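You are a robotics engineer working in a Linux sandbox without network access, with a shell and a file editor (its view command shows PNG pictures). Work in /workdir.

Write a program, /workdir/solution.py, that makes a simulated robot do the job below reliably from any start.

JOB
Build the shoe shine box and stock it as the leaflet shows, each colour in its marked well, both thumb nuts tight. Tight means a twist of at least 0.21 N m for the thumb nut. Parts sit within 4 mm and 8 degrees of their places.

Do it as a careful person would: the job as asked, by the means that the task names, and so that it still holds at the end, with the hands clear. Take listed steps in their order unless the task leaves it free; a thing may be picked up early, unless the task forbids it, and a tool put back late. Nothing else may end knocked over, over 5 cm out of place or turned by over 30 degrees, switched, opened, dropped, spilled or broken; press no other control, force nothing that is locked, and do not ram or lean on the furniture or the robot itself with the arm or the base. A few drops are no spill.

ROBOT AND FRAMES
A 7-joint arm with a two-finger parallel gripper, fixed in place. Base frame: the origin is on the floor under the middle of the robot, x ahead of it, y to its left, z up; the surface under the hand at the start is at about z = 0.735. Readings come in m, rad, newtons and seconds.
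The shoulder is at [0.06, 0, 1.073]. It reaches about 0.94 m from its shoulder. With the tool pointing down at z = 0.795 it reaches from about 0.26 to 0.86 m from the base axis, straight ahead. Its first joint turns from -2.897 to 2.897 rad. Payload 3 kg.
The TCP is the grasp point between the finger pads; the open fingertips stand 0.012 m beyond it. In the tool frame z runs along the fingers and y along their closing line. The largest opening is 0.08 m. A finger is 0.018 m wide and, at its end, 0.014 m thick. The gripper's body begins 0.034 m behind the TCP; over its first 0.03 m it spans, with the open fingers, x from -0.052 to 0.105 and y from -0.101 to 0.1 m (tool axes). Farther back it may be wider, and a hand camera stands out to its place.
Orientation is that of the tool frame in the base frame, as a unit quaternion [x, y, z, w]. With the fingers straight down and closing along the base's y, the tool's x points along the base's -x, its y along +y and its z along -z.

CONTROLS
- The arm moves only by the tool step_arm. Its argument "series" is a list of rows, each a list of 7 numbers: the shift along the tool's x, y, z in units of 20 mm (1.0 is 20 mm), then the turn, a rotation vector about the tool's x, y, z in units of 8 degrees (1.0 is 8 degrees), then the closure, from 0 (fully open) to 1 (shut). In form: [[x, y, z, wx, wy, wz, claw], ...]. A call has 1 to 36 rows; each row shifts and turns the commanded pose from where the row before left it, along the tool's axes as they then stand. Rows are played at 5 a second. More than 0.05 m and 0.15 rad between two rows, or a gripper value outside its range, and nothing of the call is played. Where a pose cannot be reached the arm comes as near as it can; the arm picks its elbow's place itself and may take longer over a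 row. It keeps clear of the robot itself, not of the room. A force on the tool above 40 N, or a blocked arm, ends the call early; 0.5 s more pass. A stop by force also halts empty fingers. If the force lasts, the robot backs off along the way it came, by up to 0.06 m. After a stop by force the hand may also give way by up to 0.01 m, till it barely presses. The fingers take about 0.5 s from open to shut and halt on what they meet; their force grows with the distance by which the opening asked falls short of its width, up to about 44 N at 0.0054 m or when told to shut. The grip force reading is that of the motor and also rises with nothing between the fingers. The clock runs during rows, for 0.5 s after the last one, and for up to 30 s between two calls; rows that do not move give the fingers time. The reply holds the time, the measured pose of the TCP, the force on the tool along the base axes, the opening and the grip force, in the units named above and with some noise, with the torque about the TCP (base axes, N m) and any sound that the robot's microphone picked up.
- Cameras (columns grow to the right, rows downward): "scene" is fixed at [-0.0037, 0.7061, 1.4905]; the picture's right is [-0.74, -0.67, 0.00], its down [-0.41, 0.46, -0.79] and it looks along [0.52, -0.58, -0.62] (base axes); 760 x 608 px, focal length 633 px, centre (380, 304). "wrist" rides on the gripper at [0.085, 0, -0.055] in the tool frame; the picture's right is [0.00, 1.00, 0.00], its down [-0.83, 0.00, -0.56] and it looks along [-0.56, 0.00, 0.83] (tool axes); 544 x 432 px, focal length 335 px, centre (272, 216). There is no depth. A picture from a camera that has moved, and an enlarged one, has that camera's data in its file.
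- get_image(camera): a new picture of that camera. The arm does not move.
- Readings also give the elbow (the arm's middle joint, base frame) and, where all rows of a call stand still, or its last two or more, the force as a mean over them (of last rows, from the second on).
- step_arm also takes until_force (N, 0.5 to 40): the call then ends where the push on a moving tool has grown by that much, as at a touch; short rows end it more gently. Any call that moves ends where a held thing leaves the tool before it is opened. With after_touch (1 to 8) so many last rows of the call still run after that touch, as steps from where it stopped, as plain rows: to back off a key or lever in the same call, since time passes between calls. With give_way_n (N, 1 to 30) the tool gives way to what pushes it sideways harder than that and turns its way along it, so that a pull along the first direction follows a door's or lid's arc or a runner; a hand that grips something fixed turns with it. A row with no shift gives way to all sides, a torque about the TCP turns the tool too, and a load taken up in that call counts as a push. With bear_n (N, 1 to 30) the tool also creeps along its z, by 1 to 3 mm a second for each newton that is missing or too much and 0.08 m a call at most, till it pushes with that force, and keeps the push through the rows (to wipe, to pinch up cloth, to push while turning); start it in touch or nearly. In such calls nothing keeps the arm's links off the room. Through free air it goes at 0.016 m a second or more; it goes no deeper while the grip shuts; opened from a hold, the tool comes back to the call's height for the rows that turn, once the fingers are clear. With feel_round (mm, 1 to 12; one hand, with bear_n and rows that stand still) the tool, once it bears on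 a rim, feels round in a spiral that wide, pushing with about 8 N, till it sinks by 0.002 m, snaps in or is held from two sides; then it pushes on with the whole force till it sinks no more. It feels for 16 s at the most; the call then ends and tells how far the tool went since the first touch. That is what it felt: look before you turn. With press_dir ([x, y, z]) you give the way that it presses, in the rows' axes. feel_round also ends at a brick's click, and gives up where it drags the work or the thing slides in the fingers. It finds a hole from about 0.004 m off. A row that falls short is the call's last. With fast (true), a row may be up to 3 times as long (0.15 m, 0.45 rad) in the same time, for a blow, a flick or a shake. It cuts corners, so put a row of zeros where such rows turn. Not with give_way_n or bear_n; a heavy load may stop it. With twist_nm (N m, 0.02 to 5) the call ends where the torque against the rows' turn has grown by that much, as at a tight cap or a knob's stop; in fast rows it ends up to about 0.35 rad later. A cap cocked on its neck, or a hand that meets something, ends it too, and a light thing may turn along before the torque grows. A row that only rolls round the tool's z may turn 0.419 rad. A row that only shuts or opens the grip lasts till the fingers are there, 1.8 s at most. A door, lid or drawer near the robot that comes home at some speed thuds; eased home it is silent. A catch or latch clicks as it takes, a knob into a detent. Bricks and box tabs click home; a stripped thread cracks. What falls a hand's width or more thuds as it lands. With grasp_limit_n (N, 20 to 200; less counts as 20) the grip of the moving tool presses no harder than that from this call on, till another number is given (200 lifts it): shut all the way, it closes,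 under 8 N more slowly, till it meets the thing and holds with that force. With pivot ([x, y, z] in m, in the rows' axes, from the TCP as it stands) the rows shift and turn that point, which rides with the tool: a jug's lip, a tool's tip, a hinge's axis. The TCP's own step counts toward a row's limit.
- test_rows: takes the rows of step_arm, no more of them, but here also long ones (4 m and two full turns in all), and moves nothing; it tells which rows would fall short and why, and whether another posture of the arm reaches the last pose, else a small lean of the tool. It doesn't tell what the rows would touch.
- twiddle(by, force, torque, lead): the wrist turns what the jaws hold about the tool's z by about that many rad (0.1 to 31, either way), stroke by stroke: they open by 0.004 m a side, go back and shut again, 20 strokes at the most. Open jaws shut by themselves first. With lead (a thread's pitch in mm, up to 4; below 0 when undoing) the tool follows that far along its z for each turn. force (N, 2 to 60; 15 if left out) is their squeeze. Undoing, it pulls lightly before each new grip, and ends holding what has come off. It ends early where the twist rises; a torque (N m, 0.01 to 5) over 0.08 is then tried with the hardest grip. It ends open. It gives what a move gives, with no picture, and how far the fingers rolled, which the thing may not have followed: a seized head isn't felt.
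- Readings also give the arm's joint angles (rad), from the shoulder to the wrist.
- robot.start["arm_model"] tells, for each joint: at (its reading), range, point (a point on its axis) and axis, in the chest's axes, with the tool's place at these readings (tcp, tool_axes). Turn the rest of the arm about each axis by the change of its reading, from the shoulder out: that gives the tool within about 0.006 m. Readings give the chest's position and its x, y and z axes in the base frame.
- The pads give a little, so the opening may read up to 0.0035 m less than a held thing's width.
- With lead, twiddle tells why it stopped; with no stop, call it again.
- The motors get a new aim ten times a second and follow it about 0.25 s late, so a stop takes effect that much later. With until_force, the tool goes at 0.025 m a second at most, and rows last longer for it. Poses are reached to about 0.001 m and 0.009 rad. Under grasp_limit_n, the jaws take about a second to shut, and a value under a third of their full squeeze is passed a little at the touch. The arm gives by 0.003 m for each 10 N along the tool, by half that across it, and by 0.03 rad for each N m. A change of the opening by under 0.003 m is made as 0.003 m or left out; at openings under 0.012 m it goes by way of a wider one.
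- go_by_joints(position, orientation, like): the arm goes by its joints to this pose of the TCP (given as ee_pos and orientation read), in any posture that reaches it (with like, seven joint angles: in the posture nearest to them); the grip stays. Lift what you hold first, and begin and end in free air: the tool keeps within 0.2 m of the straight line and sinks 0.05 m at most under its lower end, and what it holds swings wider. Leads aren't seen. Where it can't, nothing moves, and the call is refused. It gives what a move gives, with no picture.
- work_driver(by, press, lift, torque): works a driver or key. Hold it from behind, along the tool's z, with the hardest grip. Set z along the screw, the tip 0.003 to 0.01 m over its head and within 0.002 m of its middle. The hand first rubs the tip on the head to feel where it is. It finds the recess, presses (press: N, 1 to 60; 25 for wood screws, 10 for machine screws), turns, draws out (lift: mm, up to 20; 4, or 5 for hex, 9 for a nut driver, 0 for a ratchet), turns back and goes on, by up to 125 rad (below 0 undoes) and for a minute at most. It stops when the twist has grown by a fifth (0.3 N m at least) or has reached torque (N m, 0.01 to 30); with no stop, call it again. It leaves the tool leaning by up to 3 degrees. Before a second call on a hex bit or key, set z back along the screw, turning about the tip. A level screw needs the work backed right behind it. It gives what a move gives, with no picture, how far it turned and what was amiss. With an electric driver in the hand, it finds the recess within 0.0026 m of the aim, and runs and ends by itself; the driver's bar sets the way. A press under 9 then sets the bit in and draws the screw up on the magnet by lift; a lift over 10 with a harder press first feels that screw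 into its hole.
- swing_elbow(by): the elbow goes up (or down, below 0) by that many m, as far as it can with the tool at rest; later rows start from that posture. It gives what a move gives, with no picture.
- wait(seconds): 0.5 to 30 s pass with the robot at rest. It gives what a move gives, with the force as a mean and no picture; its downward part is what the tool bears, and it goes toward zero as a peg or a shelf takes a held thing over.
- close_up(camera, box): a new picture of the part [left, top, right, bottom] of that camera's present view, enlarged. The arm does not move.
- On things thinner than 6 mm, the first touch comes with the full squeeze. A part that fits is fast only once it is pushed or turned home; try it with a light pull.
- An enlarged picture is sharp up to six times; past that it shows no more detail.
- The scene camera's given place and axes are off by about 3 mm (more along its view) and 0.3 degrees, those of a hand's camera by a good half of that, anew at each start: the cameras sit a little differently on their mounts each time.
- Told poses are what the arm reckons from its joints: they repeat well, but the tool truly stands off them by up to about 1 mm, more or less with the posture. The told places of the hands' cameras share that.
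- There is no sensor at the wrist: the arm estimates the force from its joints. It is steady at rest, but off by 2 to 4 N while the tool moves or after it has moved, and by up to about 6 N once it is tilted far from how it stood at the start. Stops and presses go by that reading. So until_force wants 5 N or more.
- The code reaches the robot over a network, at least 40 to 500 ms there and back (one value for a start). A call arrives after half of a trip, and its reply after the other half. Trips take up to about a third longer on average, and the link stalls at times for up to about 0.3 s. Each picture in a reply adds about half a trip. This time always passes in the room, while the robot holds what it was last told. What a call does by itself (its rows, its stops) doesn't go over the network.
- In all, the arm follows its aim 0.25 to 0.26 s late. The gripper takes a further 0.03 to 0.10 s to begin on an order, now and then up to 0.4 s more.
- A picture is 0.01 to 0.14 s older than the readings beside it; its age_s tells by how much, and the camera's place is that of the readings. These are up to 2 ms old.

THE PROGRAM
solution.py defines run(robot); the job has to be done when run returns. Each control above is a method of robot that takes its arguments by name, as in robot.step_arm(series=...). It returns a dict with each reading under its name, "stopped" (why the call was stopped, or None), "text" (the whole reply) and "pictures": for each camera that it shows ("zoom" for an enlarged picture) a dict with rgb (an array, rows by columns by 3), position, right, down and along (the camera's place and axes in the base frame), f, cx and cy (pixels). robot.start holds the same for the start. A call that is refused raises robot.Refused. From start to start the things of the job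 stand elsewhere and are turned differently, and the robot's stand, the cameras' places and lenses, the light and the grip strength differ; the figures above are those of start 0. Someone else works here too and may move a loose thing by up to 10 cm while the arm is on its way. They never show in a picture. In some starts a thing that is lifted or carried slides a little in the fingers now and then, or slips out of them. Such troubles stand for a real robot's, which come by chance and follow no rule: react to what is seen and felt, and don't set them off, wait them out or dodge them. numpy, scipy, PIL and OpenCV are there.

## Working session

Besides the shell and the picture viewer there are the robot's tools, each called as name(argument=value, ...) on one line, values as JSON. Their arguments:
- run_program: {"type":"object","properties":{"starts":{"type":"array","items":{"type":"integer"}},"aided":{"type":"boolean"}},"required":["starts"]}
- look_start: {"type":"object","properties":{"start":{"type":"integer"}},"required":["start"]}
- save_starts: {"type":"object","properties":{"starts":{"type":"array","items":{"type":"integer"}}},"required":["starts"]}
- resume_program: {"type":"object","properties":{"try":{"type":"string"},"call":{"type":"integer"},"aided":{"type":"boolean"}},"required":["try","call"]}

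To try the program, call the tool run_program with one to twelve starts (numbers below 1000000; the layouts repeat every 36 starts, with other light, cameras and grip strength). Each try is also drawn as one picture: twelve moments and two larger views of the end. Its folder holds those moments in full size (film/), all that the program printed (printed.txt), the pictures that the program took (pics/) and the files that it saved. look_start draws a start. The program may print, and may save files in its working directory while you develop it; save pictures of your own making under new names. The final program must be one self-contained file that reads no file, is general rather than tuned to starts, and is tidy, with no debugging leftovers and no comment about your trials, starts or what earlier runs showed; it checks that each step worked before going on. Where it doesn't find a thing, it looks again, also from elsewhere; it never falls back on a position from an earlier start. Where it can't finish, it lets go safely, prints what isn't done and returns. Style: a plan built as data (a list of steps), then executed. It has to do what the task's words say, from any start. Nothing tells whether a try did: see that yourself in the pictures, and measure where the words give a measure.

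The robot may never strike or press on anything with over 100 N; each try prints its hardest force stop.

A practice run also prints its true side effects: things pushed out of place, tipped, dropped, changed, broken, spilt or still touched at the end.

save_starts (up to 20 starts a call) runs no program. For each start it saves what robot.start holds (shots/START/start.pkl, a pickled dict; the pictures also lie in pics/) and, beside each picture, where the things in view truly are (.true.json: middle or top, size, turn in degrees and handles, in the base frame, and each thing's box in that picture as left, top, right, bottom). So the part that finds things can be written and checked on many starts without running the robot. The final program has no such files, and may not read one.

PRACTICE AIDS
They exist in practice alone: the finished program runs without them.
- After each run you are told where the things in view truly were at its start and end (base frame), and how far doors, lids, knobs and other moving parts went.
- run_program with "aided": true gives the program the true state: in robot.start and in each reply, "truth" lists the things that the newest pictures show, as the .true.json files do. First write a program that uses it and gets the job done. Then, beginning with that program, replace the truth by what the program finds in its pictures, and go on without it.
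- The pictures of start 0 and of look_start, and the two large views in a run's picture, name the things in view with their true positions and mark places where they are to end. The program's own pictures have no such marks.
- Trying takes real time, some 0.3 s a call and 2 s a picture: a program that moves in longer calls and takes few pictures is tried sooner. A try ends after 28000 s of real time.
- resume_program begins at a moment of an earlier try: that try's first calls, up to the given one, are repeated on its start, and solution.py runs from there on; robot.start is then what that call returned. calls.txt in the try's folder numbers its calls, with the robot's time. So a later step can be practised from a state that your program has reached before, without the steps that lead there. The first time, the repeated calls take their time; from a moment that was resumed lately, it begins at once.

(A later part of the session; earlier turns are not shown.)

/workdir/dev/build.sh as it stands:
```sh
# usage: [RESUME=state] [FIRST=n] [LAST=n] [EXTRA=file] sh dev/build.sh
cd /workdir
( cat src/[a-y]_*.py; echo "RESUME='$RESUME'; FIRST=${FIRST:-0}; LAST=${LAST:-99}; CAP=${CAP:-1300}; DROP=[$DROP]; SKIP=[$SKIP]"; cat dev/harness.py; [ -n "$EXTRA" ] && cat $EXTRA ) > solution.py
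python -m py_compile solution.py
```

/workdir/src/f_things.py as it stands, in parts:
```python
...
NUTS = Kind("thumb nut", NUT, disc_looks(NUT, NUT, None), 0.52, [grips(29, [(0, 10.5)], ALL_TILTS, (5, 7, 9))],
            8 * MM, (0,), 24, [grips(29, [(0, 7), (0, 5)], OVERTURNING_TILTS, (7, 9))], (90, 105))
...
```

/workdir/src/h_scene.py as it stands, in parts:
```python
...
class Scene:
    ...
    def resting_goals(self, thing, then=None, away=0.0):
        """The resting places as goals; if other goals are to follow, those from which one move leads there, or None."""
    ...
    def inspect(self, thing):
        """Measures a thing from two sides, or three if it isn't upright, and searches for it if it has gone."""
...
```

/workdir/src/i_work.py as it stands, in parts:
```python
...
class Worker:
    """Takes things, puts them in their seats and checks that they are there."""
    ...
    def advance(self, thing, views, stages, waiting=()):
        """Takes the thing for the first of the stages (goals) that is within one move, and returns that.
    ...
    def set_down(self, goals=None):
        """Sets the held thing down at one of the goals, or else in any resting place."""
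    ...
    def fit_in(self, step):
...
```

```bash
cd /workdir; sed -n '/STEP 10/,/STEP 11/p' runs/043_start108/log.txt | grep -v -E 'refit |locate |shut gap|lifted' | sed -E 's/step_arm: stopped in row ([0-9]+): the force[^[]*/stop row \1 /' | cut -c1-150 | head -80
```

```text
STEP 10  the far side panel, cleats inward call 370 cpu 92
   #376 advance red side panel at [-221.0 36.7 7.8 | -0.11 0.08 80.93] cpu 94
!  #376 take red side panel cost 4.9 gap 22 hold [-47.0 0.0 48.9 | -15.69 0.00 179.32] tool z [ 0.17  0.   -0.98]
   T #385 held red side panel in tool [42.5 -3.  30.3], believed [42.3 -3.  30.7] tilt 0
   #386 gap 7.5
   #387 load q0.67 n53 [0.0 0.2 -0.0 | -0.00 0.00 0.03]
   #393 load q0.75 n52 [-2.5 0.0 -1.7 | 0.00 3.43 0.08]
   #397 load q0.74 n53 [-0.0 0.0 0.0 | -0.00 -0.00 0.01]
   #398 load q0.74 n53 [-0.0 -0.0 0.0 | -0.00 -0.00 0.01]
   #398 base True q0.80 [-0.1 0.1 -0.0 | -0.01 -0.05 -0.03]
   #400 load q0.74 n53 [0.0 0.0 0.0 | -0.00 -0.00 0.01]
   #400 base True q0.83 [-0.3 -0.2 0.2 | 0.06 0.02 -0.03]
   #404 settled [0.1 0.0 0.4 | 0.11 0.40 0.02]
   #405 stirred [-1.0 75.5 61.5 | 0.76 0.27 179.93] force [-2.4  1.8 -0.6]
   #406 stop row 13 [-0.9, -0.6, 0.5] [0.02, -0.2, 0.07]
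   T #406 held red side panel in tool [46.2 -2.9 24.7], believed [41.2 -3.3 32.3] tilt 11
   #407 stirred [-1.1 75.6 31.4 | -0.32 0.19 -179.90] force [-0.5  0.2  5.9]
   #408 stop row 3 [-1.0, -1.0, 2.5] [-0.04, -0.12, 0.14]
   #409 stirred [-1.1 75.7 31.3 | -0.23 0.09 -179.81] force [-3.  -0.3  7.2]
   #410 stop row 3 [-2.1, -1.9, 2.5] [-0.02, -0.09, 0.15]
   #411 stirred [-1.4 75.2 31.2 | -0.23 0.22 -179.86] force [-0.8  0.4  5.6]
!! #411 the far side panel, cleats inward: the red side panel stops 17 mm over its seat
STEP 10  the far side panel, cleats inward call 412 cpu 98
   #415 load q0.76 n61 [6.2 -0.0 6.8 | -0.02 -9.55 -0.06]
   #419 load q0.75 n61 [0.0 0.1 0.0 | 0.00 -0.00 0.04]
   #420 load q0.75 n60 [0.0 -0.0 0.0 | 0.00 -0.00 0.03]
   #420 base True q0.80 [2.4 0.7 -0.4 | -0.01 -0.02 -0.14]
   #422 load q0.71 n60 [0.0 -0.1 0.0 | 0.00 -0.00 0.00]
   #422 base True q0.82 [-0.6 0.4 0.2 | 0.04 0.01 -0.02]
   #426 settled [-0.0 0.0 -0.1 | -0.08 -0.25 -0.06]
   #427 stirred [-0.2 75.5 61.1 | 0.10 -0.39 179.75] force [-0.7 -0.4 -0.4]
   #428 stop row 14 [-1.8, -2.3, 2.8] [0.32, -0.13, 0.31]
   T #428 held red side panel in tool [48.3 -3.2 15.8], believed [44.5 -3.3 26.4] tilt 11
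   #429 stirred [-1.0 75.5 29.6 | 0.18 0.00 179.84] force [-1.3  0.7  5.4]
   #430 stop row 4 [-1.2, -1.1, 2.2] [0.08, -0.31, 0.21]
   #431 stirred [-0.5 75.0 29.3 | -0.01 0.02 -179.83] force [0.1 0.5 4.7]
   #432 stop row 3 [0.9, 0.1, 1.0] [0.01, -0.14, 0.15]
   #433 stirred [-1.2 75.0 29.4 | 0.20 -0.05 179.95] force [-0.8  0.2  4.3]
!! #433 the far side panel, cleats inward: the red side panel stops 15 mm over its seat
STEP 10  the far side panel, cleats inward call 434 cpu 99
!! #436 set down red side panel
   #437 load q0.83 n62 [8.2 0.0 10.3 | -0.04 -11.21 0.04]
   #441 load q0.83 n62 [0.0 -0.1 -0.0 | 0.00 0.01 -0.06]
   #443 stirred [-221.7 35.4 16.5 | -0.23 -0.03 -98.90] force [-1.1 -2.5 -0.1]
   #445 release at [-221.9 35.2 7.7 | -0.21 -0.10 -99.09] force [-1.7 -2.9  0.1]
   #454 advance red side panel at [-222.0 34.5 8.4 | -0.18 -0.16 -98.98] cpu 102
!  #454 take red side panel cost 2.6 gap 22 hold [-24.0 -0.0 46.0 | 0.00 -0.00 180.00] tool z [-0. -0. -1.]
   T #463 held red side panel in tool [24.  -3.1 19.9], believed [24. -3. 20.] tilt 0
   #464 gap 7.7
   #465 load q0.69 n57 [-0.0 0.1 -0.0 | -0.00 0.00 0.06]
   #469 load q0.79 n57 [-1.6 0.0 -0.5 | 0.00 1.73 0.14]
   #470 load q0.79 n57 [-0.0 -0.0 0.0 | -0.00 -0.00 0.05]
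   #470 base True q0.82 [0.7 -0.1 0.0 | -0.02 -0.06 0.01]
   #472 load q0.76 n57 [0.0 0.0 0.0 | 0.00 -0.00 -0.00]
   #472 base True q0.81 [-0.6 0.1 -0.0 | 0.04 0.02 -0.04]
   #481 settled [0.3 -0.2 -0.4 | 0.00 -0.19 0.08]
   #482 stirred [-0.1 75.7 61.0 | 0.10 0.38 -179.93] force [-2.4 -1.7 -1. ]
   #483 stop row 9 [-1.1, -2.9, 0.4] [0.17, -0.23, 0.28]
   T #483 held red side panel in tool [25.2 -3.8 17.1], believed [23.2 -3.2 20.6] tilt 8
   #484 stirred [2.3 74.9 42.5 | -1.46 0.31 -179.88] force [-0.7 -2.3  0.2]
   #485 stop row 3 [-0.8, -1.6, -0.2] [0.21, -0.09, 0.1]
   T #486 black polish tin moved [0.523, 0.027, 0.776] -> [0.526, 0.025, 0.773] tilt 0 -> 0 yaw 47.0 -> 46.0 (tcp [0.63 0.05 0.82])
   T #486 brown dauber moved [0.547, 0.109, 0.793] -> [0.55, 0.105, 0.793] tilt 2 -> 0 yaw 17.0 -> 17.0 (tcp [0.63 0.05 0.82])
   T #486 cream dauber moved [0.589, 0.114, 0.793] -> [0.592, 0.111, 0.793] tilt 0 -> 0 yaw 78.0 -> 78.0 (tcp [0.63 0.05 0.82])
   T #486 brown polish tin moved [0.594, 0.038, 0.775] -> [0.597, 0.036, 0.773] tilt 0 -> 0 yaw -127.0 -> -127.0 (tcp [0.63 0.05 0.82])
   T #486 black dauber moved [0.505, 0.101, 0.793] -> [0.508, 0.098, 0.793] tilt 0 -> 0 yaw -151.0 -> -151.0 (tcp [0.63 0.05 0.82])
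   #486 stirred [2.6 76.2 40.8 | -1.42 0.69 -179.71] force [2.7 0.1 1.3]
   #487 stop row 4 [0.7, 0.0, 0.7] [0.03, -0.12, 0.22]
   T #488 held red side panel in tool [26.7 -3.4 15.7], believed [23.2 -3.2 20.6] tilt 10
   #488 stirred [2.9 75.7 37.9 | -0.97 0.73 -179.94] force [-0.5 -0.6 -0.4]
!! #488 the far side panel, cleats inward: the red side panel stops 24 mm over its seat
STEP 10  the far side panel, cleats inward call 489 cpu 105
   #492 load q0.77 n62 [6.5 0.0 3.9 | -0.02 -9.10 -0.13]
   #496 load q0.76 n62 [-0.0 -0.0 0.0 | 0.00 -0.00 0.01]
   #497 load q0.76 n62 [-0.0 -0.0 0.0 | 0.00 -0.00 0.00]
   #497 base True q0.80 [1.6 0.7 -0.6 | -0.01 -0.04 0.04]
   #499 load q0.73 n62 [-0.0 0.0 0.0 | 0.00 -0.00 0.00]
   #499 base True q0.80 [-0.0 -0.5 0.1 | -0.04 -0.05 0.05]
   #510 settled [0.5 0.0 0.0 | 0.03 -0.34 -0.07]
   #511 stirred [0.4 75.2 61.7 | 0.53 0.14 -179.86] force [-0.6 -0.6 -0.6]
```

```bash
cd /workdir; ls runs/043_start141/s08[0-4]* runs/043_start143/s07[0-7]*; RESUME="043:141:820:19:21 043:143:732:16:17" CAP=1300 sh dev/build.sh
```

```text
runs/043_start141/s0820.pkl
runs/043_start141/s0848.pkl
runs/043_start143/s0705.pkl
runs/043_start143/s0732.pkl
runs/043_start143/s0769.pkl
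```

resume_program(try="043_start141", call=820, aided=true)

```text
start 141: the program ran to its end; ended at 2815 s after 568 calls; force stops 0; side effects: none; picture: runs/046_start141/film.png
truly, at the start (base frame, m): shine box base middle [0.495, 0.371, 0.818], turned -46.0 degrees; green end panel middle [0.136, 0.605, 0.805], turned 45.0 degrees; red side panel middle [0.304, 0.549, 0.769], turned 45.0 degrees; green end panel middle [0.248, 0.717, 0.805], turned 45.0 degrees; red side panel middle [0.335, 0.517, 0.769], turned 45.0 degrees; yellow divider middle [0.275, 0.577, 0.769], turned 45.0 degrees; foot rest middle [0.233, 0.62, 0.762], turned 45.0 degrees; black polish tin middle [0.798, 0.06, 0.753], turned 20.0 degrees; black dauber middle [0.778, 0.374, 0.746], turned 166.0 degrees; brown polish tin middle [0.516, 0.108, 0.751], turned -32.0 degrees; brown dauber middle [0.905, 0.188, 0.787], turned -104.0 degrees; cream polish tin middle [0.599, 0.034, 0.752], turned 69.0 degrees; cream dauber middle [0.703, 0.141, 0.787], turned 86.0 degrees; blue bottle middle [0.589, 0.228, 0.763], turned -144.0 degrees; white bottle middle [0.729, 0.289, 0.789], turned 25.0 degrees; thumb nut middle [0.676, 0.085, 0.751], turned 178.0 degrees
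truly, at the end (base frame, m): shine box base middle [0.496, 0.369, 0.818], turned -45.0 degrees; green end panel middle [0.128, 0.848, 0.739], turned -130.0 degrees; red side panel middle [0.444, 0.319, 0.775], turned -45.0 degrees; green end panel middle [0.598, 0.265, 0.811], turned -135.0 degrees; red side panel middle [0.547, 0.42, 0.775], turned 135.0 degrees; yellow divider middle [0.496, 0.37, 0.775], turned 45.0 degrees; foot rest middle [0.496, 0.369, 0.871], turned -45.0 degrees; black polish tin middle [0.497, 0.317, 0.773], turned 36.0 degrees; black dauber middle [0.439, 0.366, 0.793], turned -110.0 degrees; cream polish tin middle [0.558, 0.306, 0.773], turned 127.0 degrees; cream dauber middle [0.499, 0.426, 0.793], turned 80.0 degrees; blue bottle middle [0.41, 0.409, 0.795], turned 162.0 degrees; white bottle middle [0.458, 0.456, 0.795], turned 10.0 degrees; thumb nut middle [0.411, 0.456, 0.894], turned -114.0 degrees; thumb nut middle [0.582, 0.282, 0.901], turned 82.0 degrees; shine box leaflet middle [0.664, 0.628, 0.868], turned -41.0 degrees
left [16] calls 1301 cpu 121
```

resume_program(try="043_start143", call=732, aided=true)

```text
start 143: the program ran to its end; ended at 1340 s after 88 calls; force stops 0; side effects: none; picture: runs/047_start143/film.png
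truly, at the start (base frame, m): shine box base middle [0.494, 0.39, 0.818], turned -44.0 degrees; green end panel middle [0.115, 0.609, 0.805], turned 45.0 degrees; red side panel middle [0.283, 0.554, 0.769], turned 45.0 degrees; green end panel middle [0.226, 0.722, 0.805], turned 45.0 degrees; red side panel middle [0.315, 0.523, 0.769], turned 45.0 degrees; yellow divider middle [0.254, 0.583, 0.769], turned 45.0 degrees; foot rest middle [0.212, 0.625, 0.762], turned 45.0 degrees; black polish tin middle [0.729, 0.058, 0.753], turned 55.0 degrees; black dauber middle [0.628, 0.198, 0.787], turned -100.0 degrees; brown polish tin middle [0.524, 0.114, 0.745], turned 112.0 degrees; brown dauber middle [0.827, 0.008, 0.748], turned 48.0 degrees; cream polish tin middle [0.669, 0.087, 0.753], turned -137.0 degrees; cream dauber middle [0.708, 0.28, 0.787], turned -117.0 degrees; blue bottle middle [0.744, 0.321, 0.789], turned 156.0 degrees; white bottle middle [0.749, 0.15, 0.789], turned 88.0 degrees; thumb nut middle [0.92, 0.154, 0.751], turned 9.0 degrees
truly, at the end (base frame, m): shine box base middle [0.494, 0.39, 0.818], turned -44.0 degrees; green end panel middle [0.39, 0.491, 0.811], turned 46.0 degrees; red side panel middle [0.443, 0.338, 0.775], turned -44.0 degrees; green end panel middle [0.596, 0.288, 0.811], turned -134.0 degrees; red side panel middle [0.544, 0.442, 0.775], turned 136.0 degrees; yellow divider middle [0.494, 0.39, 0.775], turned 46.0 degrees; foot rest middle [0.494, 0.39, 0.883], turned -44.0 degrees; black polish tin middle [0.496, 0.336, 0.773], turned 56.0 degrees; black dauber middle [0.437, 0.386, 0.793], turned -10.0 degrees; brown polish tin middle [0.545, 0.39, 0.773], turned 159.0 degrees; brown dauber middle [0.467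, 0.416, 0.793], turned -170.0 degrees; cream polish tin middle [0.557, 0.328, 0.773], turned -46.0 degrees; cream dauber middle [0.495, 0.446, 0.793], turned -131.0 degrees; blue bottle middle [0.408, 0.427, 0.795], turned 7.0 degrees; white bottle middle [0.455, 0.476, 0.795], turned 89.0 degrees; thumb nut middle [0.92, 0.154, 0.751], turned 9.0 degrees
left [] calls 820 cpu 20
```

```bash
cd /workdir; for r in 046 047; do echo == $r; grep -h -E '^(!|STEP|left|   T)|advance|release' runs/${r}_*/log.txt | cut -c1-170; done
```

```text
== 046
STEP 16  the foot rest onto the studs call 733 cpu 3
   T #735 thumb nut moved [0.581, 0.282, 0.993] -> [0.582, 0.282, 0.901] tilt 0 -> 0 yaw 82.0 -> 82.0 (tcp [0.58 0.29 1.  ])
!! #742 lost black foot rest near [0.49 0.39 0.94]
!! #748 lost black foot rest near [0.49 0.39 0.94]
!! #772 lost black foot rest near [0.49 0.39 0.94]
!! #778 lost black foot rest near [0.49 0.39 0.94]
!! #843 the foot rest onto the studs: the black foot rest is nowhere to be seen
STEP 16  the foot rest onto the studs call 844 cpu 31
!! #931 the foot rest onto the studs: the black foot rest is nowhere to be seen
STEP 16  the foot rest onto the studs call 932 cpu 48
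!! #960 lost black foot rest near [0.49 0.39 0.94]
!! #1025 the foot rest onto the studs: the black foot rest is nowhere to be seen
STEP 16  the foot rest onto the studs call 1026 cpu 70
!! #1113 the foot rest onto the studs: the black foot rest is nowhere to be seen
STEP 16  the foot rest onto the studs call 1114 cpu 87
!! #1201 the foot rest onto the studs: the black foot rest is nowhere to be seen
STEP 16  the foot rest onto the studs call 1202 cpu 105
!! #1289 the foot rest onto the studs: the black foot rest is nowhere to be seen
STEP 16  the foot rest onto the studs call 1290 cpu 120
!! CAP
left [16] calls 1301 cpu 121
== 047
STEP 16  the foot rest onto the studs call 733 cpu 2
!! #742 lost black foot rest near [0.49 0.39 0.94]
!! #748 lost black foot rest near [0.49 0.39 0.94]
   #787 advance black foot rest at [38.8 13.9 66.0 | 0.06 0.03 79.29] cpu 17
!  #787 take black foot rest cost 3.7 gap 68 hold [-45.0 0.0 14.0 | 0.00 -0.00 0.00] tool z [-0.  0. -1.]
   T #796 held foot rest in tool [-45.4   0.7   4.5], believed [-45.    0.    5.4] tilt 0
   #815 release at [-0.1 0.1 139.8 | -0.15 -0.45 -0.06] force [-0.8  0.  -1.9]
left [] calls 820 cpu 20
```

```bash
cd /workdir; grep -n "STEP 17" runs/043_start142/log.txt; ls runs/043_start142/s0[56]*; cat > /tmp/x2.py <<'E'
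def _flip(s, step):
    sc, arm = s.scene, s.arm
    if not getattr(s, 'flipped', 0):
        s.flipped = 1
        t = [t for t in sc.things if t.kind is NUTS and not t.step][0]
        for tilts in ((75, 90), (162, 170)):
            NUTS.lying = tilts
            views = sc.inspect(t); g = sc.resting_goals(t)
            keep = g.poses[:, 2, 2] < 0.9
            g = g._replace(poses=g.poses[keep], costs=g.costs[keep])
            r = s.advance(t, views, iter([g])); s.set_down(g)
        NUTS.lying = (90, 105)
    Worker.fit_in(s, step)
STEP17.action = _flip
Worker.undone = lambda self, plan: [p for p in plan if p is STEP17 and p not in self.done]
E
```

```text
405:STEP 17  a thumb nut onto its stud call 595 cpu 137
runs/043_start142/s0512.pkl
runs/043_start142/s0549.pkl
runs/043_start142/s0556.pkl
runs/043_start142/s0594.pkl
runs/043_start142/s0626.pkl
runs/043_start142/s0668.pkl
```

```bash
cd /workdir && ls && wc -l src/*.py && cat dev/build.sh && cat /tmp/x2.py && ls runs | tail -5
```

```text
__pycache__
dev
pics
runs
shots
solution.py
src
start0
   127 src/a_head.py
   170 src/b_shapes.py
   145 src/c_arm.py
   159 src/d_sight.py
   218 src/e_search.py
   235 src/f_things.py
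   328 src/g_plan.py
   341 src/h_scene.py
   445 src/i_work.py
    50 src/y_job.py
     5 src/z_run.py
  2223 total
# usage: [RESUME=state] [FIRST=n] [LAST=n] [EXTRA=file] sh dev/build.sh
cd /workdir
( cat src/[a-y]_*.py; echo "RESUME='$RESUME'; FIRST=${FIRST:-0}; LAST=${LAST:-99}; CAP=${CAP:-1300}; DROP=[$DROP]; SKIP=[$SKIP]"; cat dev/harness.py; [ -n "$EXTRA" ] && cat $EXTRA ) > solution.py
python -m py_compile solution.py
def _flip(s, step):
    sc, arm = s.scene, s.arm
    if not getattr(s, 'flipped', 0):
        s.flipped = 1
        t = [t for t in sc.things if t.kind is NUTS and not t.step][0]
        for tilts in ((75, 90), (162, 170)):
            NUTS.lying = tilts
            views = sc.inspect(t); g = sc.resting_goals(t)
            keep = g.poses[:, 2, 2] < 0.9
            g = g._replace(poses=g.poses[keep], costs=g.costs[keep])
            r = s.advance(t, views, iter([g])); s.set_down(g)
        NUTS.lying = (90, 105)
    Worker.fit_in(s, step)
STEP17.action = _flip
Worker.undone = lambda self, plan: [p for p in plan if p is STEP17 and p not in self.done]
043_start143
044_start142
045_start142
046_start141
047_start143
```

```bash
cd /workdir && cat src/a_head.py src/b_shapes.py src/c_arm.py
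```

```text
"""Builds and stocks the shoe shine box in the order of its leaflet.

Every thing is a known shape whose pose is fitted to the hand camera's pictures. Grasps are chosen by sampling
and checked for reach and clearance; a part is aligned by eye just above its place and then set down by touch.
Lengths are in metres, angles in radians, poses are 4 x 4 matrices in the base frame.
"""
import itertools
from collections import Counter, namedtuple
from dataclasses import dataclass, field

import cv2
import numpy as np
from scipy.optimize import linear_sum_assignment
from scipy.spatial import ConvexHull
from scipy.spatial.transform import Rotation

MM = 0.001
DEG = np.pi / 180
TABLE = 0.735
OPEN = 0.08
X, Y, Z = np.eye(3)


class Trouble(Exception):
    """A step did not go as meant; it may be tried again."""


# ---------------------------------------------------------------------------------------------- geometry

def unit(v):
    return v / np.maximum(np.linalg.norm(v, axis=-1, keepdims=True), 1e-12)


def turn(vector):
    """Rotation matrices of rotation vectors."""
    vector = np.asarray(vector, float)
    return Rotation.from_rotvec(vector.reshape(-1, 3)).as_matrix().reshape(vector.shape[:-1] + (3, 3))


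def turn_vector(R):
    return Rotation.from_matrix(R.reshape(-1, 3, 3)).as_rotvec().reshape(R.shape[:-2] + (3,))


def pose(p=(0, 0, 0), R=np.eye(3)):
    p, R = np.asarray(p, float), np.asarray(R, float)
    T = np.zeros(np.broadcast_shapes(p.shape[:-1], R.shape[:-2]) + (4, 4))
    T[..., :3, :3], T[..., :3, 3], T[..., 3, 3] = R, p, 1
    return T


def spin(angle, axis=Z):
    return pose(R=turn(np.multiply.outer(angle, axis)))


def flat(x, y, yaw, z=TABLE):
    return pose(np.stack(np.broadcast_arrays(x, y, z), -1)) @ spin(yaw)


def inverse(T):
    R = np.swapaxes(T[..., :3, :3], -1, -2)
    return pose(-(R @ T[..., :3, 3:])[..., 0], R)


def carry(T, points):
    """Points (n, 3) of a frame, expressed in the frame's parent."""
    return points @ np.swapaxes(T[..., :3, :3], -1, -2) + T[..., None, :3, 3]


def place(T, point):
    return T[..., :3, :3] @ np.asarray(point, float) + T[..., :3, 3]


def shifted(T, by):
    return pose(by) @ T


def nudged(T, step):
    """The pose moved by a shift and a rotation vector, both in its own axes."""
    return T @ pose(step[..., :3], turn(step[..., 3:]))


def between(A, B, share):
    share = np.asarray(share, float)[..., None]
    return pose(A[:3, 3] + share * (B[:3, 3] - A[:3, 3]), A[:3, :3] @ turn(share * turn_vector(A[:3, :3].T @ B[:3, :3])))


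def gap_between(A, B):
    """Distance and angle from one pose to another."""
    return np.linalg.norm(A[:3, 3] - B[:3, 3]), np.linalg.norm(turn_vector(A[:3, :3].T @ B[:3, :3]))


def steps_between(A, B, stride):
    """Poses from A on to B, at most stride and 0.12 rad apart."""
    distance, angle = gap_between(A, B)
    count = int(np.ceil(max(distance / stride, angle / 0.12, 1)))
    return between(A, B, np.arange(1, count + 1) / count)


def heading(v):
    return np.arctan2(v[..., 1], v[..., 0])


def level(angle):
    return np.stack([np.cos(angle), np.sin(angle), np.zeros_like(angle)], -1)


def angle_between(a, b):
    return np.arccos(np.clip((unit(a) * unit(b)).sum(-1), -1, 1))


def tip_onto(a, b):
    """The smallest rotation that takes direction a to direction b."""
    return turn(unit(np.cross(a, b) + 1e-9 * Y) * angle_between(a, b)[..., None])


def grid(*axes):
    return [a.ravel() for a in np.meshgrid(*axes, indexing="ij")]


def around(count):
    return np.arange(count) * 2 * np.pi / count


def tool_axes(yaw, lean=0.0):
    """Fingers down, the camera looking towards yaw, the fingertips swung that way by lean."""
    return turn(np.multiply.outer(yaw, Z)) @ turn(np.multiply.outer(np.pi - lean, Y))



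# ---------------------------------------------------------------------------------------------- shapes

def box(xs, ys, zs):
    return np.stack(grid(xs, ys, zs), 1).astype(float)


def ring(radius, z, x=0, y=0, count=24):
    return radius * level(around(count)) + (x, y, z)


def lathe(profile, x=0, y=0):
    """The pieces of a turned body, from its (radius, height) pairs."""
    return [np.concatenate([ring(*low, x, y), ring(*high, x, y)]) for low, high in zip(profile, profile[1:]) if high[1] > low[1]]


def slab(outline, zs):
    """A level plate from one half of its outline."""
    return np.concatenate([box((x,), (-y, y), zs) for x, y in outline])


def mirrored(corners, xs=(1, -1), ys=(1, -1)):
    return [corners * (x, y, 1) for x in xs for y in ys]


class Shape:
    """A rigid thing, given in millimetres as convex pieces.

    The edges of its blocks, the outline of its turned profile, its circles (radius, z, x, y) and its printed
    circles show in pictures; plain pieces only take up room.
    """

    def __init__(self, blocks=(), profile=(), circles=(), printed=(), plain=(), spacing=5):
        self.profile = np.array(profile, float).reshape(-1, 2) * MM
        self.spacing = spacing * MM
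        hulls = [ConvexHull(corners * MM) for corners in [*blocks, *lathe(profile), *plain]]
        self.planes = [np.unique(np.round(hull.equations, 7) + 0.0, axis=0) for hull in hulls]
        self.bounds = np.array([(hull.min_bound, hull.max_bound) for hull in hulls])
        self.low, self.high = self.bounds[:, 0].min(0), self.bounds[:, 1].max(0)
        self.middle = (self.low + self.high) / 2
        self.corners = np.concatenate([hull.points for hull in hulls])
        creases = [crease for hull, planes in zip(hulls[:len(blocks)], self.planes) for crease in self._creases(hull, planes)]
        self.rims = np.concatenate([np.zeros((0, 3, 3)), *creases, *self._turned_rims()])
        lines = [np.column_stack([c[:, 0], unit(np.cross(c[:, 1], c[:, 2])), np.zeros(len(c))]) for c in creases]
        for circle in [*profile, *circles, *printed]:
            points = ring(*circle, count=max(10, int(7 * circle[0] / spacing)) + 8 * bool(profile)) * MM
            lines.append(np.column_stack([points, unit(np.cross(Z, points - points.mean(0))), [circle in printed] * len(points)]))
        self.lines = np.concatenate([np.zeros((0, 7)), *lines])
        self.skin, self.normals = self._skin(hulls)

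    def _line(self, a, b):
        count = max(2, int(np.linalg.norm(b - a) / self.spacing))
        return a + (b - a) * ((np.arange(count) + 0.8) / (count + 0.6))[:, None]

    def _creases(self, hull, planes):
        """For each edge of a block, points on it with the normals of the two faces that meet there."""
        on = (np.abs(hull.points @ planes[:, :3].T + planes[:, 3]) < 0.01 * MM).astype(int)
        for i, j in np.argwhere(np.triu(on @ on.T, 1) >= 2):
            faces = planes[on[i] * on[j] > 0][:2, :3]
            yield np.array([(point, *faces) for point in self._line(hull.points[i], hull.points[j])])

    def _turned_rims(self):
        """The same for the turned profile, taken as a body of twenty facets."""
        corners = np.array([(r, 0, z) for r, z in self.profile])
        if len(corners) == 0:
            return
        normals = np.array([-Z, *unit(np.cross(Y, np.diff(corners, axis=0))), Z])
        rims = [(corner, below, above) for corner, below, above in zip(corners, normals, normals[1:]) if np.cross(above, below)[1] > 0]
        for a, b, normal in zip(corners, corners[1:], normals[1:]):
            if b[2] > a[2]:
                rims += [(point, *turn(np.outer([-9 * DEG, 9 * DEG], Z)) @ normal) for point in self._line(a, b)]
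        yield from carry(spin(around(20)), np.reshape(rims, (-1, 3))).reshape(20, -1, 3, 3)

    def _skin(self, hulls):
        """Points spread over the outer surface, with their normals."""
        rows = []
        for hull in hulls:
            for corners, plane in zip(hull.points[hull.simplices], hull.equations):
                count = int(np.ptp(corners, axis=0).max() / self.spacing * 2) + 2
                a, b = grid(*[np.linspace(0, 1, count)] * 2)
                points = np.stack([a, b, 1 - a - b], 1)[a + b < 1.001] @ corners
                rows.append(np.hstack([points, np.tile(plane[:3], (len(points), 1))]))
        rows = np.concatenate(rows)
        rows = rows[self.distance(rows[:, :3] + 0.3 * MM * rows[:, 3:]) > 0.1 * MM]
        rows = rows[np.argsort(-np.linalg.norm(rows[:, :3] - self.middle, axis=1), kind="stable")]
        cells = np.round(np.hstack([(rows[:, :3] - self.middle) / self.spacing, rows[:, 3:] * 0.75]))
        rows = rows[np.unique(cells, axis=0, return_index=True)[1]]
        return rows[:, :3], rows[:, 3:]

    def distance(self, points, within=0.02):
        """How far points lie outside, never overestimated and capped at within."""
        distance = np.full(len(points), within)
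        near = np.flatnonzero(((points > self.low - within) & (points < self.high + within)).all(1))
        for planes, (low, high) in zip(self.planes, self.bounds):
            close = near[((points[near] > low - within) & (points[near] < high + within)).all(1)]
            distance[close] = np.minimum(distance[close], (points[close] @ planes[:, :3].T + planes[:, 3]).max(1))
        return distance

    def hides(self, eye, points, margin=-0.3 * MM):
        """Which points the shape, grown by margin, hides from the eye."""
        hidden = np.zeros(len(points), bool)
        for planes in self.planes:
            slope = (points - eye) @ planes[:, :3].T
            crossing = (margin - planes[:, :3] @ eye - planes[:, 3]) / np.where(slope == 0, 1e-12, slope)
            enters, leaves = np.where(slope < 0, crossing, 0).max(1), np.where(slope < 0, 1, crossing).min(1)
            hidden |= np.maximum(enters, 0) < np.minimum(leaves, 1)
        return hidden

    def edges(self, eye):
        """Points on the edges that the eye sees, the edges' directions, and which are printed lines."""
        lines = [self.lines]
        for (r0, z0), (r1, z1) in zip(self.profile, self.profile[1:]):
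            cosine = (r0 + (r1 - r0) * (eye[2] - z0) / (z1 - z0)) / np.hypot(*eye[:2]) if z1 > z0 else 1
            for side in (1, -1) if abs(cosine) < 1 else ():
                out = level(heading(eye) + side * np.arccos(cosine))
                a, b = r0 * out + z0 * Z, r1 * out + z1 * Z
                lines.append([(*point, *unit(b - a), 0) for point in self._line(a, b)])
        lines = np.concatenate(lines)
        lines = lines[~self.hides(eye, lines[:, :3], -0.15 * MM)]
        return lines[:, :3], lines[:, 3:6], lines[:, 6] > 0


TIN_WELLS = [(88, 0), (38, 36), (38, -36)]
BOTTLE_WELLS = [(-88, 34), (-88, -34)]
DAUBER_WELLS = [(-38, 0), (-38, 42), (-38, -42)]
STUDS = [(-122, 0), (122, 0)]
POST = [((133.4, 140.45), (63.3, 70.35)), ((133.4, 157), (79.8, 87)), ((149.85, 157), (63.3, 87)), ((140.45, 152), (70.2, 82))]

BASE = Shape(
    blocks=[box((-160, 160), (-90, 90), (0, 13)), box((-112, -14), (-62, 62), (13, 30)), box((9, 115), (-63, 63), (13, 35.7)),
            *[piece for xs, ys in POST for piece in mirrored(box(xs, ys, (13, 67.8)))]],
    circles=[*[(22.85, 35.7, *well) for well in TIN_WELLS], *[(15.7, 30, *well) for well in BOTTLE_WELLS],
             *[(7.63, 30, *well) for well in DAUBER_WELLS], *[(4, 30.3, x + 26, y) for x, y in BOTTLE_WELLS],
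             *[(4, 30.3, x + 16, y) for x, y in DAUBER_WELLS]],
    plain=[*[piece for stud in STUDS for piece in lathe([(5, 13), (5, 167)], *stud)],
           *mirrored(box((140.8, 156.6), (70.6, 86.6), (13, 68.2)))], spacing=6)
TIN = Shape(profile=[(21.9, 1.2), (22, 10.9), (21.9, 20.4)], printed=[(17.8, 21)], plain=lathe([(20.5, 0), (20.5, 21)]), spacing=3.5)
LID = Shape(profile=[(22, 10.9), (21.8, 20.7)], spacing=4)
BOTTLE = Shape(profile=[(15, 2), (15, 62), (8.8, 70.5), (10.4, 74), (10.4, 91.5)], plain=lathe([(13, 0), (14, 2)]), spacing=3.5)
DAUBER = Shape(profile=[(6.9, 1.5), (6.9, 50), (12, 57.8), (12, 72.4), (9.8, 72.4), (10.5, 87.5)], plain=lathe([(5.5, 0), (6, 2)]),
               spacing=3.5)
BRUSH = Shape(profile=[(12, 60), (12, 72.4), (10.5, 87.5)], spacing=4)
NUT = Shape(profile=[(9, 0), (9, 4.9), (14.7, 4.9), (14.7, 16)], circles=[(4.3, 16), (4.3, 0)], spacing=3)
SIDE = Shape(blocks=[box((-139, 139), (-4, 4), (0, 52)), *mirrored(box((4.7, 11.4), (4, 10), (0, 52)), ys=[1])])
SIDE_PLATE = Shape(blocks=[box((-139, 139), (-4, 4), (0, 52))])
DIVIDER = Shape(blocks=[box((-70, 70), (-4, 4), (0, 52))])
END = Shape(blocks=[np.concatenate([box((-68.5, 68.5), (-4, 4), (0, 56)), box((-30, 30), (-4, 4), (125,))])])
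SOLE_PLATES = [slab([(-82.3, 4), (-78.5, 12), (-71, 20), (-44.7, 20)], (12, 17.3)),
               slab([(-20, 15), (35, 24.3), (72, 17), (81, 10), (86, 3)], (12, 17))]
SOLE = Shape(blocks=[np.concatenate(SOLE_PLATES)])
REST = Shape(blocks=[box((-155, 155), (-27, 27), (0, 12)), *SOLE_PLATES], circles=[(4.85, 12, *stud) for stud in STUDS], spacing=3.5)

# The rack's frame is that of the foot rest in it. A slot is its panel, its middle and how far from that its two pairs of jaws stand.
SLOTS = [(SIDE, 0, -103, 110), (SIDE, 0, -148, 110), (DIVIDER, 0, -60, 50), (END, 79, 58, 45), (END, -79, 58, 45)]
RACK = Shape(blocks=[box((-160, 160), (-170, 80), (-18, -10))], spacing=8,
             plain=[jaw + (x, y, 0) for _, x, y, out in SLOTS for jaw in mirrored(box((out - 11.5, out + 11.5), (5, 10.5), (-10, 4)))])
TRAY = Shape(blocks=[box((-125, 125), (-160, 160), (0, 8)), box((-95, 95), (28, 62), (8, 24.5))],
             circles=[(8, 24.5, x, 45) for x in (-70, 0, 70)], spacing=8)
LEAFLET = Shape(blocks=[np.concatenate([box((-210, 210), (0, 1), (4,)), box((-210, 210), (147, 148), (260,))])],
                plain=[np.concatenate([box((-210, 210), (2, 175), (0,)), box((-210, 210), (149,), (258,))])], spacing=25)
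LEAFLET_FOOT = Shape(blocks=[np.concatenate([box((-210, 210), (0, 1), (4,)), box((-210, 210), (55, 56), (100,))])], spacing=10)

FINGER = Shape(plain=[box((-9, 9), (0, 14), (-7, 12)),
                      np.concatenate([box((-9, 9), (1, 15), (-7,)), box((-10.5, 10.5), (2, 27), (-25, -34))])], spacing=5)
PALM = Shape(plain=[np.concatenate([box((-19, 19), (-101, 101), (-34,)), box((-26, 26), (-102, 102), (-60, -112)),
                                    box((-31.6, 31.6), (-40, 40), (-100, -112))]),
                    box((-53, -29), (-16, 16), (-83, -46))], spacing=11)
CAMERA = Shape(plain=[box((73, 108), (-13, 13), (-83, -49)),
                      np.concatenate([box((25, 35), (-5, 5), (-99, -89)), box((75, 85), (-5, 5), (-77, -67))])], spacing=11)

# ---------------------------------------------------------------------------------------------- the arm

class Chain:
    """Kinematics of the arm, for many postures at once."""

    REST = np.array([0, 0, 0, 2.2, 0, 1.0, 0])

    def __init__(self, model, chest):
        self.at, self.axes = np.array(model["at"]), unit(np.array(model["axis"]))
        self.points = np.array(model["point"]) + chest
        self.low, self.high = np.array(model["range"]).T
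        self.tool = pose(np.array(model["tcp"]) + chest, Rotation.from_matrix(np.transpose(model["tool_axes"])).as_matrix())
        self.shoulder = self.points[0]
        self.cross = np.cross(np.eye(3), self.axes[:, None])

    def forward(self, q):
        """Tool poses, and each joint's point and axis."""
        R, p = np.tile(np.eye(3), (len(q), 1, 1)), np.zeros((len(q), 3))
        points, axes = [], []
        for K, point, axis, angle in zip(self.cross, self.points, self.axes, (q - self.at).T[..., None, None]):
            points.append(R @ point + p)
            axes.append(R @ axis)
            R = R @ (np.eye(3) + np.sin(angle) * K + (1 - np.cos(angle)) * (K @ K))
            p = points[-1] - R @ point
        return pose(p, R) @ self.tool, np.stack(points, 1), np.stack(axes, 1)

    def solve(self, goals, q, rounds=25, relax=0.0):
        """Postures near q that reach the goals, and which of them do. Relax keeps the joints off their stops."""
        q = np.array(np.broadcast_to(q, (len(goals), 7)))
        for left in range(rounds, -1, -1):
            T, points, axes = self.forward(q)
            spins = 0.3 * turn_vector(goals[:, :3, :3] @ np.swapaxes(T[:, :3, :3], 1, 2))
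            error = np.concatenate([goals[:, :3, 3] - T[:, :3, 3], spins], 1)
            if left == 0:
                return q, np.linalg.norm(error, axis=1) < 0.5 * MM
            J = np.concatenate([np.cross(axes, T[:, None, :3, 3] - points), 0.3 * axes], 2)
            pull = np.maximum(self.low + 0.5 - q, 0) - np.maximum(q - self.high + 0.5, 0)
            pull[:, 2] -= 0.3 * q[:, 2]
            pull *= relax * (left > 5)
            rest = error - np.einsum("nij,ni->nj", J, pull)
            step = pull + (J @ np.linalg.solve(np.swapaxes(J, 1, 2) @ J + 2e-4 * np.eye(6), rest[..., None]))[..., 0]
            q = np.clip(q + step / np.maximum(1, np.abs(step).max(1, keepdims=True) / 0.4), self.low, self.high)

    def postures(self, goals):
        """An elbow-up posture for each goal, and how far its joints keep from their stops (below 0: no reach)."""
        best, room = np.zeros((len(goals), 7)), np.full(len(goals), -1.0)
        for roll in (0.0, 1.5, -1.5):
            todo = np.flatnonzero(room < 0.25)
            if len(todo) == 0:
                break
            q = np.tile(self.REST, (len(todo), 1))
            q[:, 0], q[:, 4] = heading(place(goals[todo], -0.2 * Z) - self.shoulder), roll
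            off = np.swapaxes(self.forward(q)[0][:, :3, :3], 1, 2) @ goals[todo, :3, :3]
            twist = np.arctan2(off[:, 1, 0] - off[:, 0, 1], off[:, 0, 0] + off[:, 1, 1])
            middle = (self.low[6] + self.high[6]) / 2
            q[:, 6] = (twist - middle + np.pi) % (2 * np.pi) - np.pi + middle
            q, reached = self.solve(goals[todo], q, 30, relax=0.4)
            found = np.where(reached, self.room(q), -1)
            better = found > room[todo]
            best[todo[better]], room[todo[better]] = q[better], found[better]
        return best, room

    def room(self, q):
        """The least angle left to a stop; a nearly straight elbow and a far swung one count as stops."""
        stops = np.minimum(q - self.low, self.high - q).min(-1)
        return np.minimum.reduce([stops, q[..., 3] - 0.55, 1.9 - np.abs(q[..., 2]), 1.9 - np.abs(q[..., 4]) + 0.6])


class Arm:
    """Moves the tool to poses. Rows are steps from the commanded pose, so that pose is kept beside the measured one."""

    def __init__(self, robot):
        self.robot = robot
        self.chain = Chain(robot.start["arm_model"], np.round(robot.start["chest position"], 3))
        self.claw, self.trim = 0.0, np.eye(3)
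        self.note(robot.start)
        self.aim = self.before = self.tool

    def note(self, reply):
        self.reply = reply
        self.q, self.gap = np.array(reply["joint angles"]), reply["finger_gap"]
        self.force = np.array(reply.get("mean force", reply["ft_force"]))
        told = Rotation.from_quat(reply["orientation"]).as_matrix()
        finer = self.chain.forward(self.q[None])[0][0, :3, :3]
        self.read_axes = finer if np.abs(finer - told).max() < 0.006 else told
        self.tool = pose(reply["ee_pos"], self.read_axes @ self.trim)
        return reply["stopped"]

    def retrim(self, axes):
        """Takes the tool's axes from a finer source; later readings go on from there."""
        self.trim, self.tool = self.read_axes.T @ axes, pose(self.tool[:3, 3], axes)

    def call(self, control, **arguments):
        self.before = self.tool
        try:
            return self.note(getattr(self.robot, control)(**arguments))
        except self.robot.Refused as refusal:
            raise Trouble(f"{control} was refused: {refusal}") from None

    def follow(self, poses, **options):
        """Plays one row for each pose; returns why it stopped early, if it did."""
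        for first in range(0, len(poses), 36):
            rows = []
            for T in poses[first:first + 36]:
                step = inverse(self.aim) @ T
                rows.append([*(step[:3, 3] / 0.02).tolist(), *(turn_vector(step[:3, :3]) / (8 * DEG)).tolist(), self.claw])
                self.aim = T
            try:
                stopped = self.call("step_arm", series=rows, **options)
            finally:
                distance, angle = gap_between(self.aim, self.tool)
                if distance > 2.5 * MM or angle > 0.02:
                    self.aim = self.tool
            if stopped:
                self.aim = self.tool
                return stopped
        return None

    def move(self, goal, stride=0.03, rest=0, **options):
        """A straight move, eased in and out where it is long."""
        way = list(steps_between(self.aim, goal, stride))
        if stride > 0.01 and gap_between(self.aim, goal)[0] > 0.015:
            way = [between(self.aim, way[0], 0.35), *way[:-1], between(goal, [self.aim, *way][-2], 0.3), goal]
        return self.follow(way + [goal] * rest, **options)

    def jump(self, q):
        """Goes to a posture by the joints, or, if that is refused, by rows along the same way."""
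        way = self.chain.forward(np.linspace(self.q, q, 3 + int(np.abs(q - self.q).sum() / 0.12)))[0]
        goal = way[-1]
        try:
            stopped = self.call("go_by_joints", position=goal[:3, 3].tolist(), like=q.tolist(),
                                orientation=Rotation.from_matrix(goal[:3, :3]).as_quat().tolist())
        except Trouble:
            return self.follow([T for a, b in zip(way, way[1:]) for T in steps_between(a, b, 0.045)])
        self.aim = self.tool if stopped or gap_between(goal, self.tool)[0] > 2.5 * MM else goal
        return stopped

    def grip(self, gap, rows=1, **options):
        self.claw = float(np.clip(1 - gap / OPEN, 0, 1))
        return self.follow([self.aim] * rows, **options)

    def pause(self, seconds=0.5):
        self.call("wait", seconds=seconds)
```

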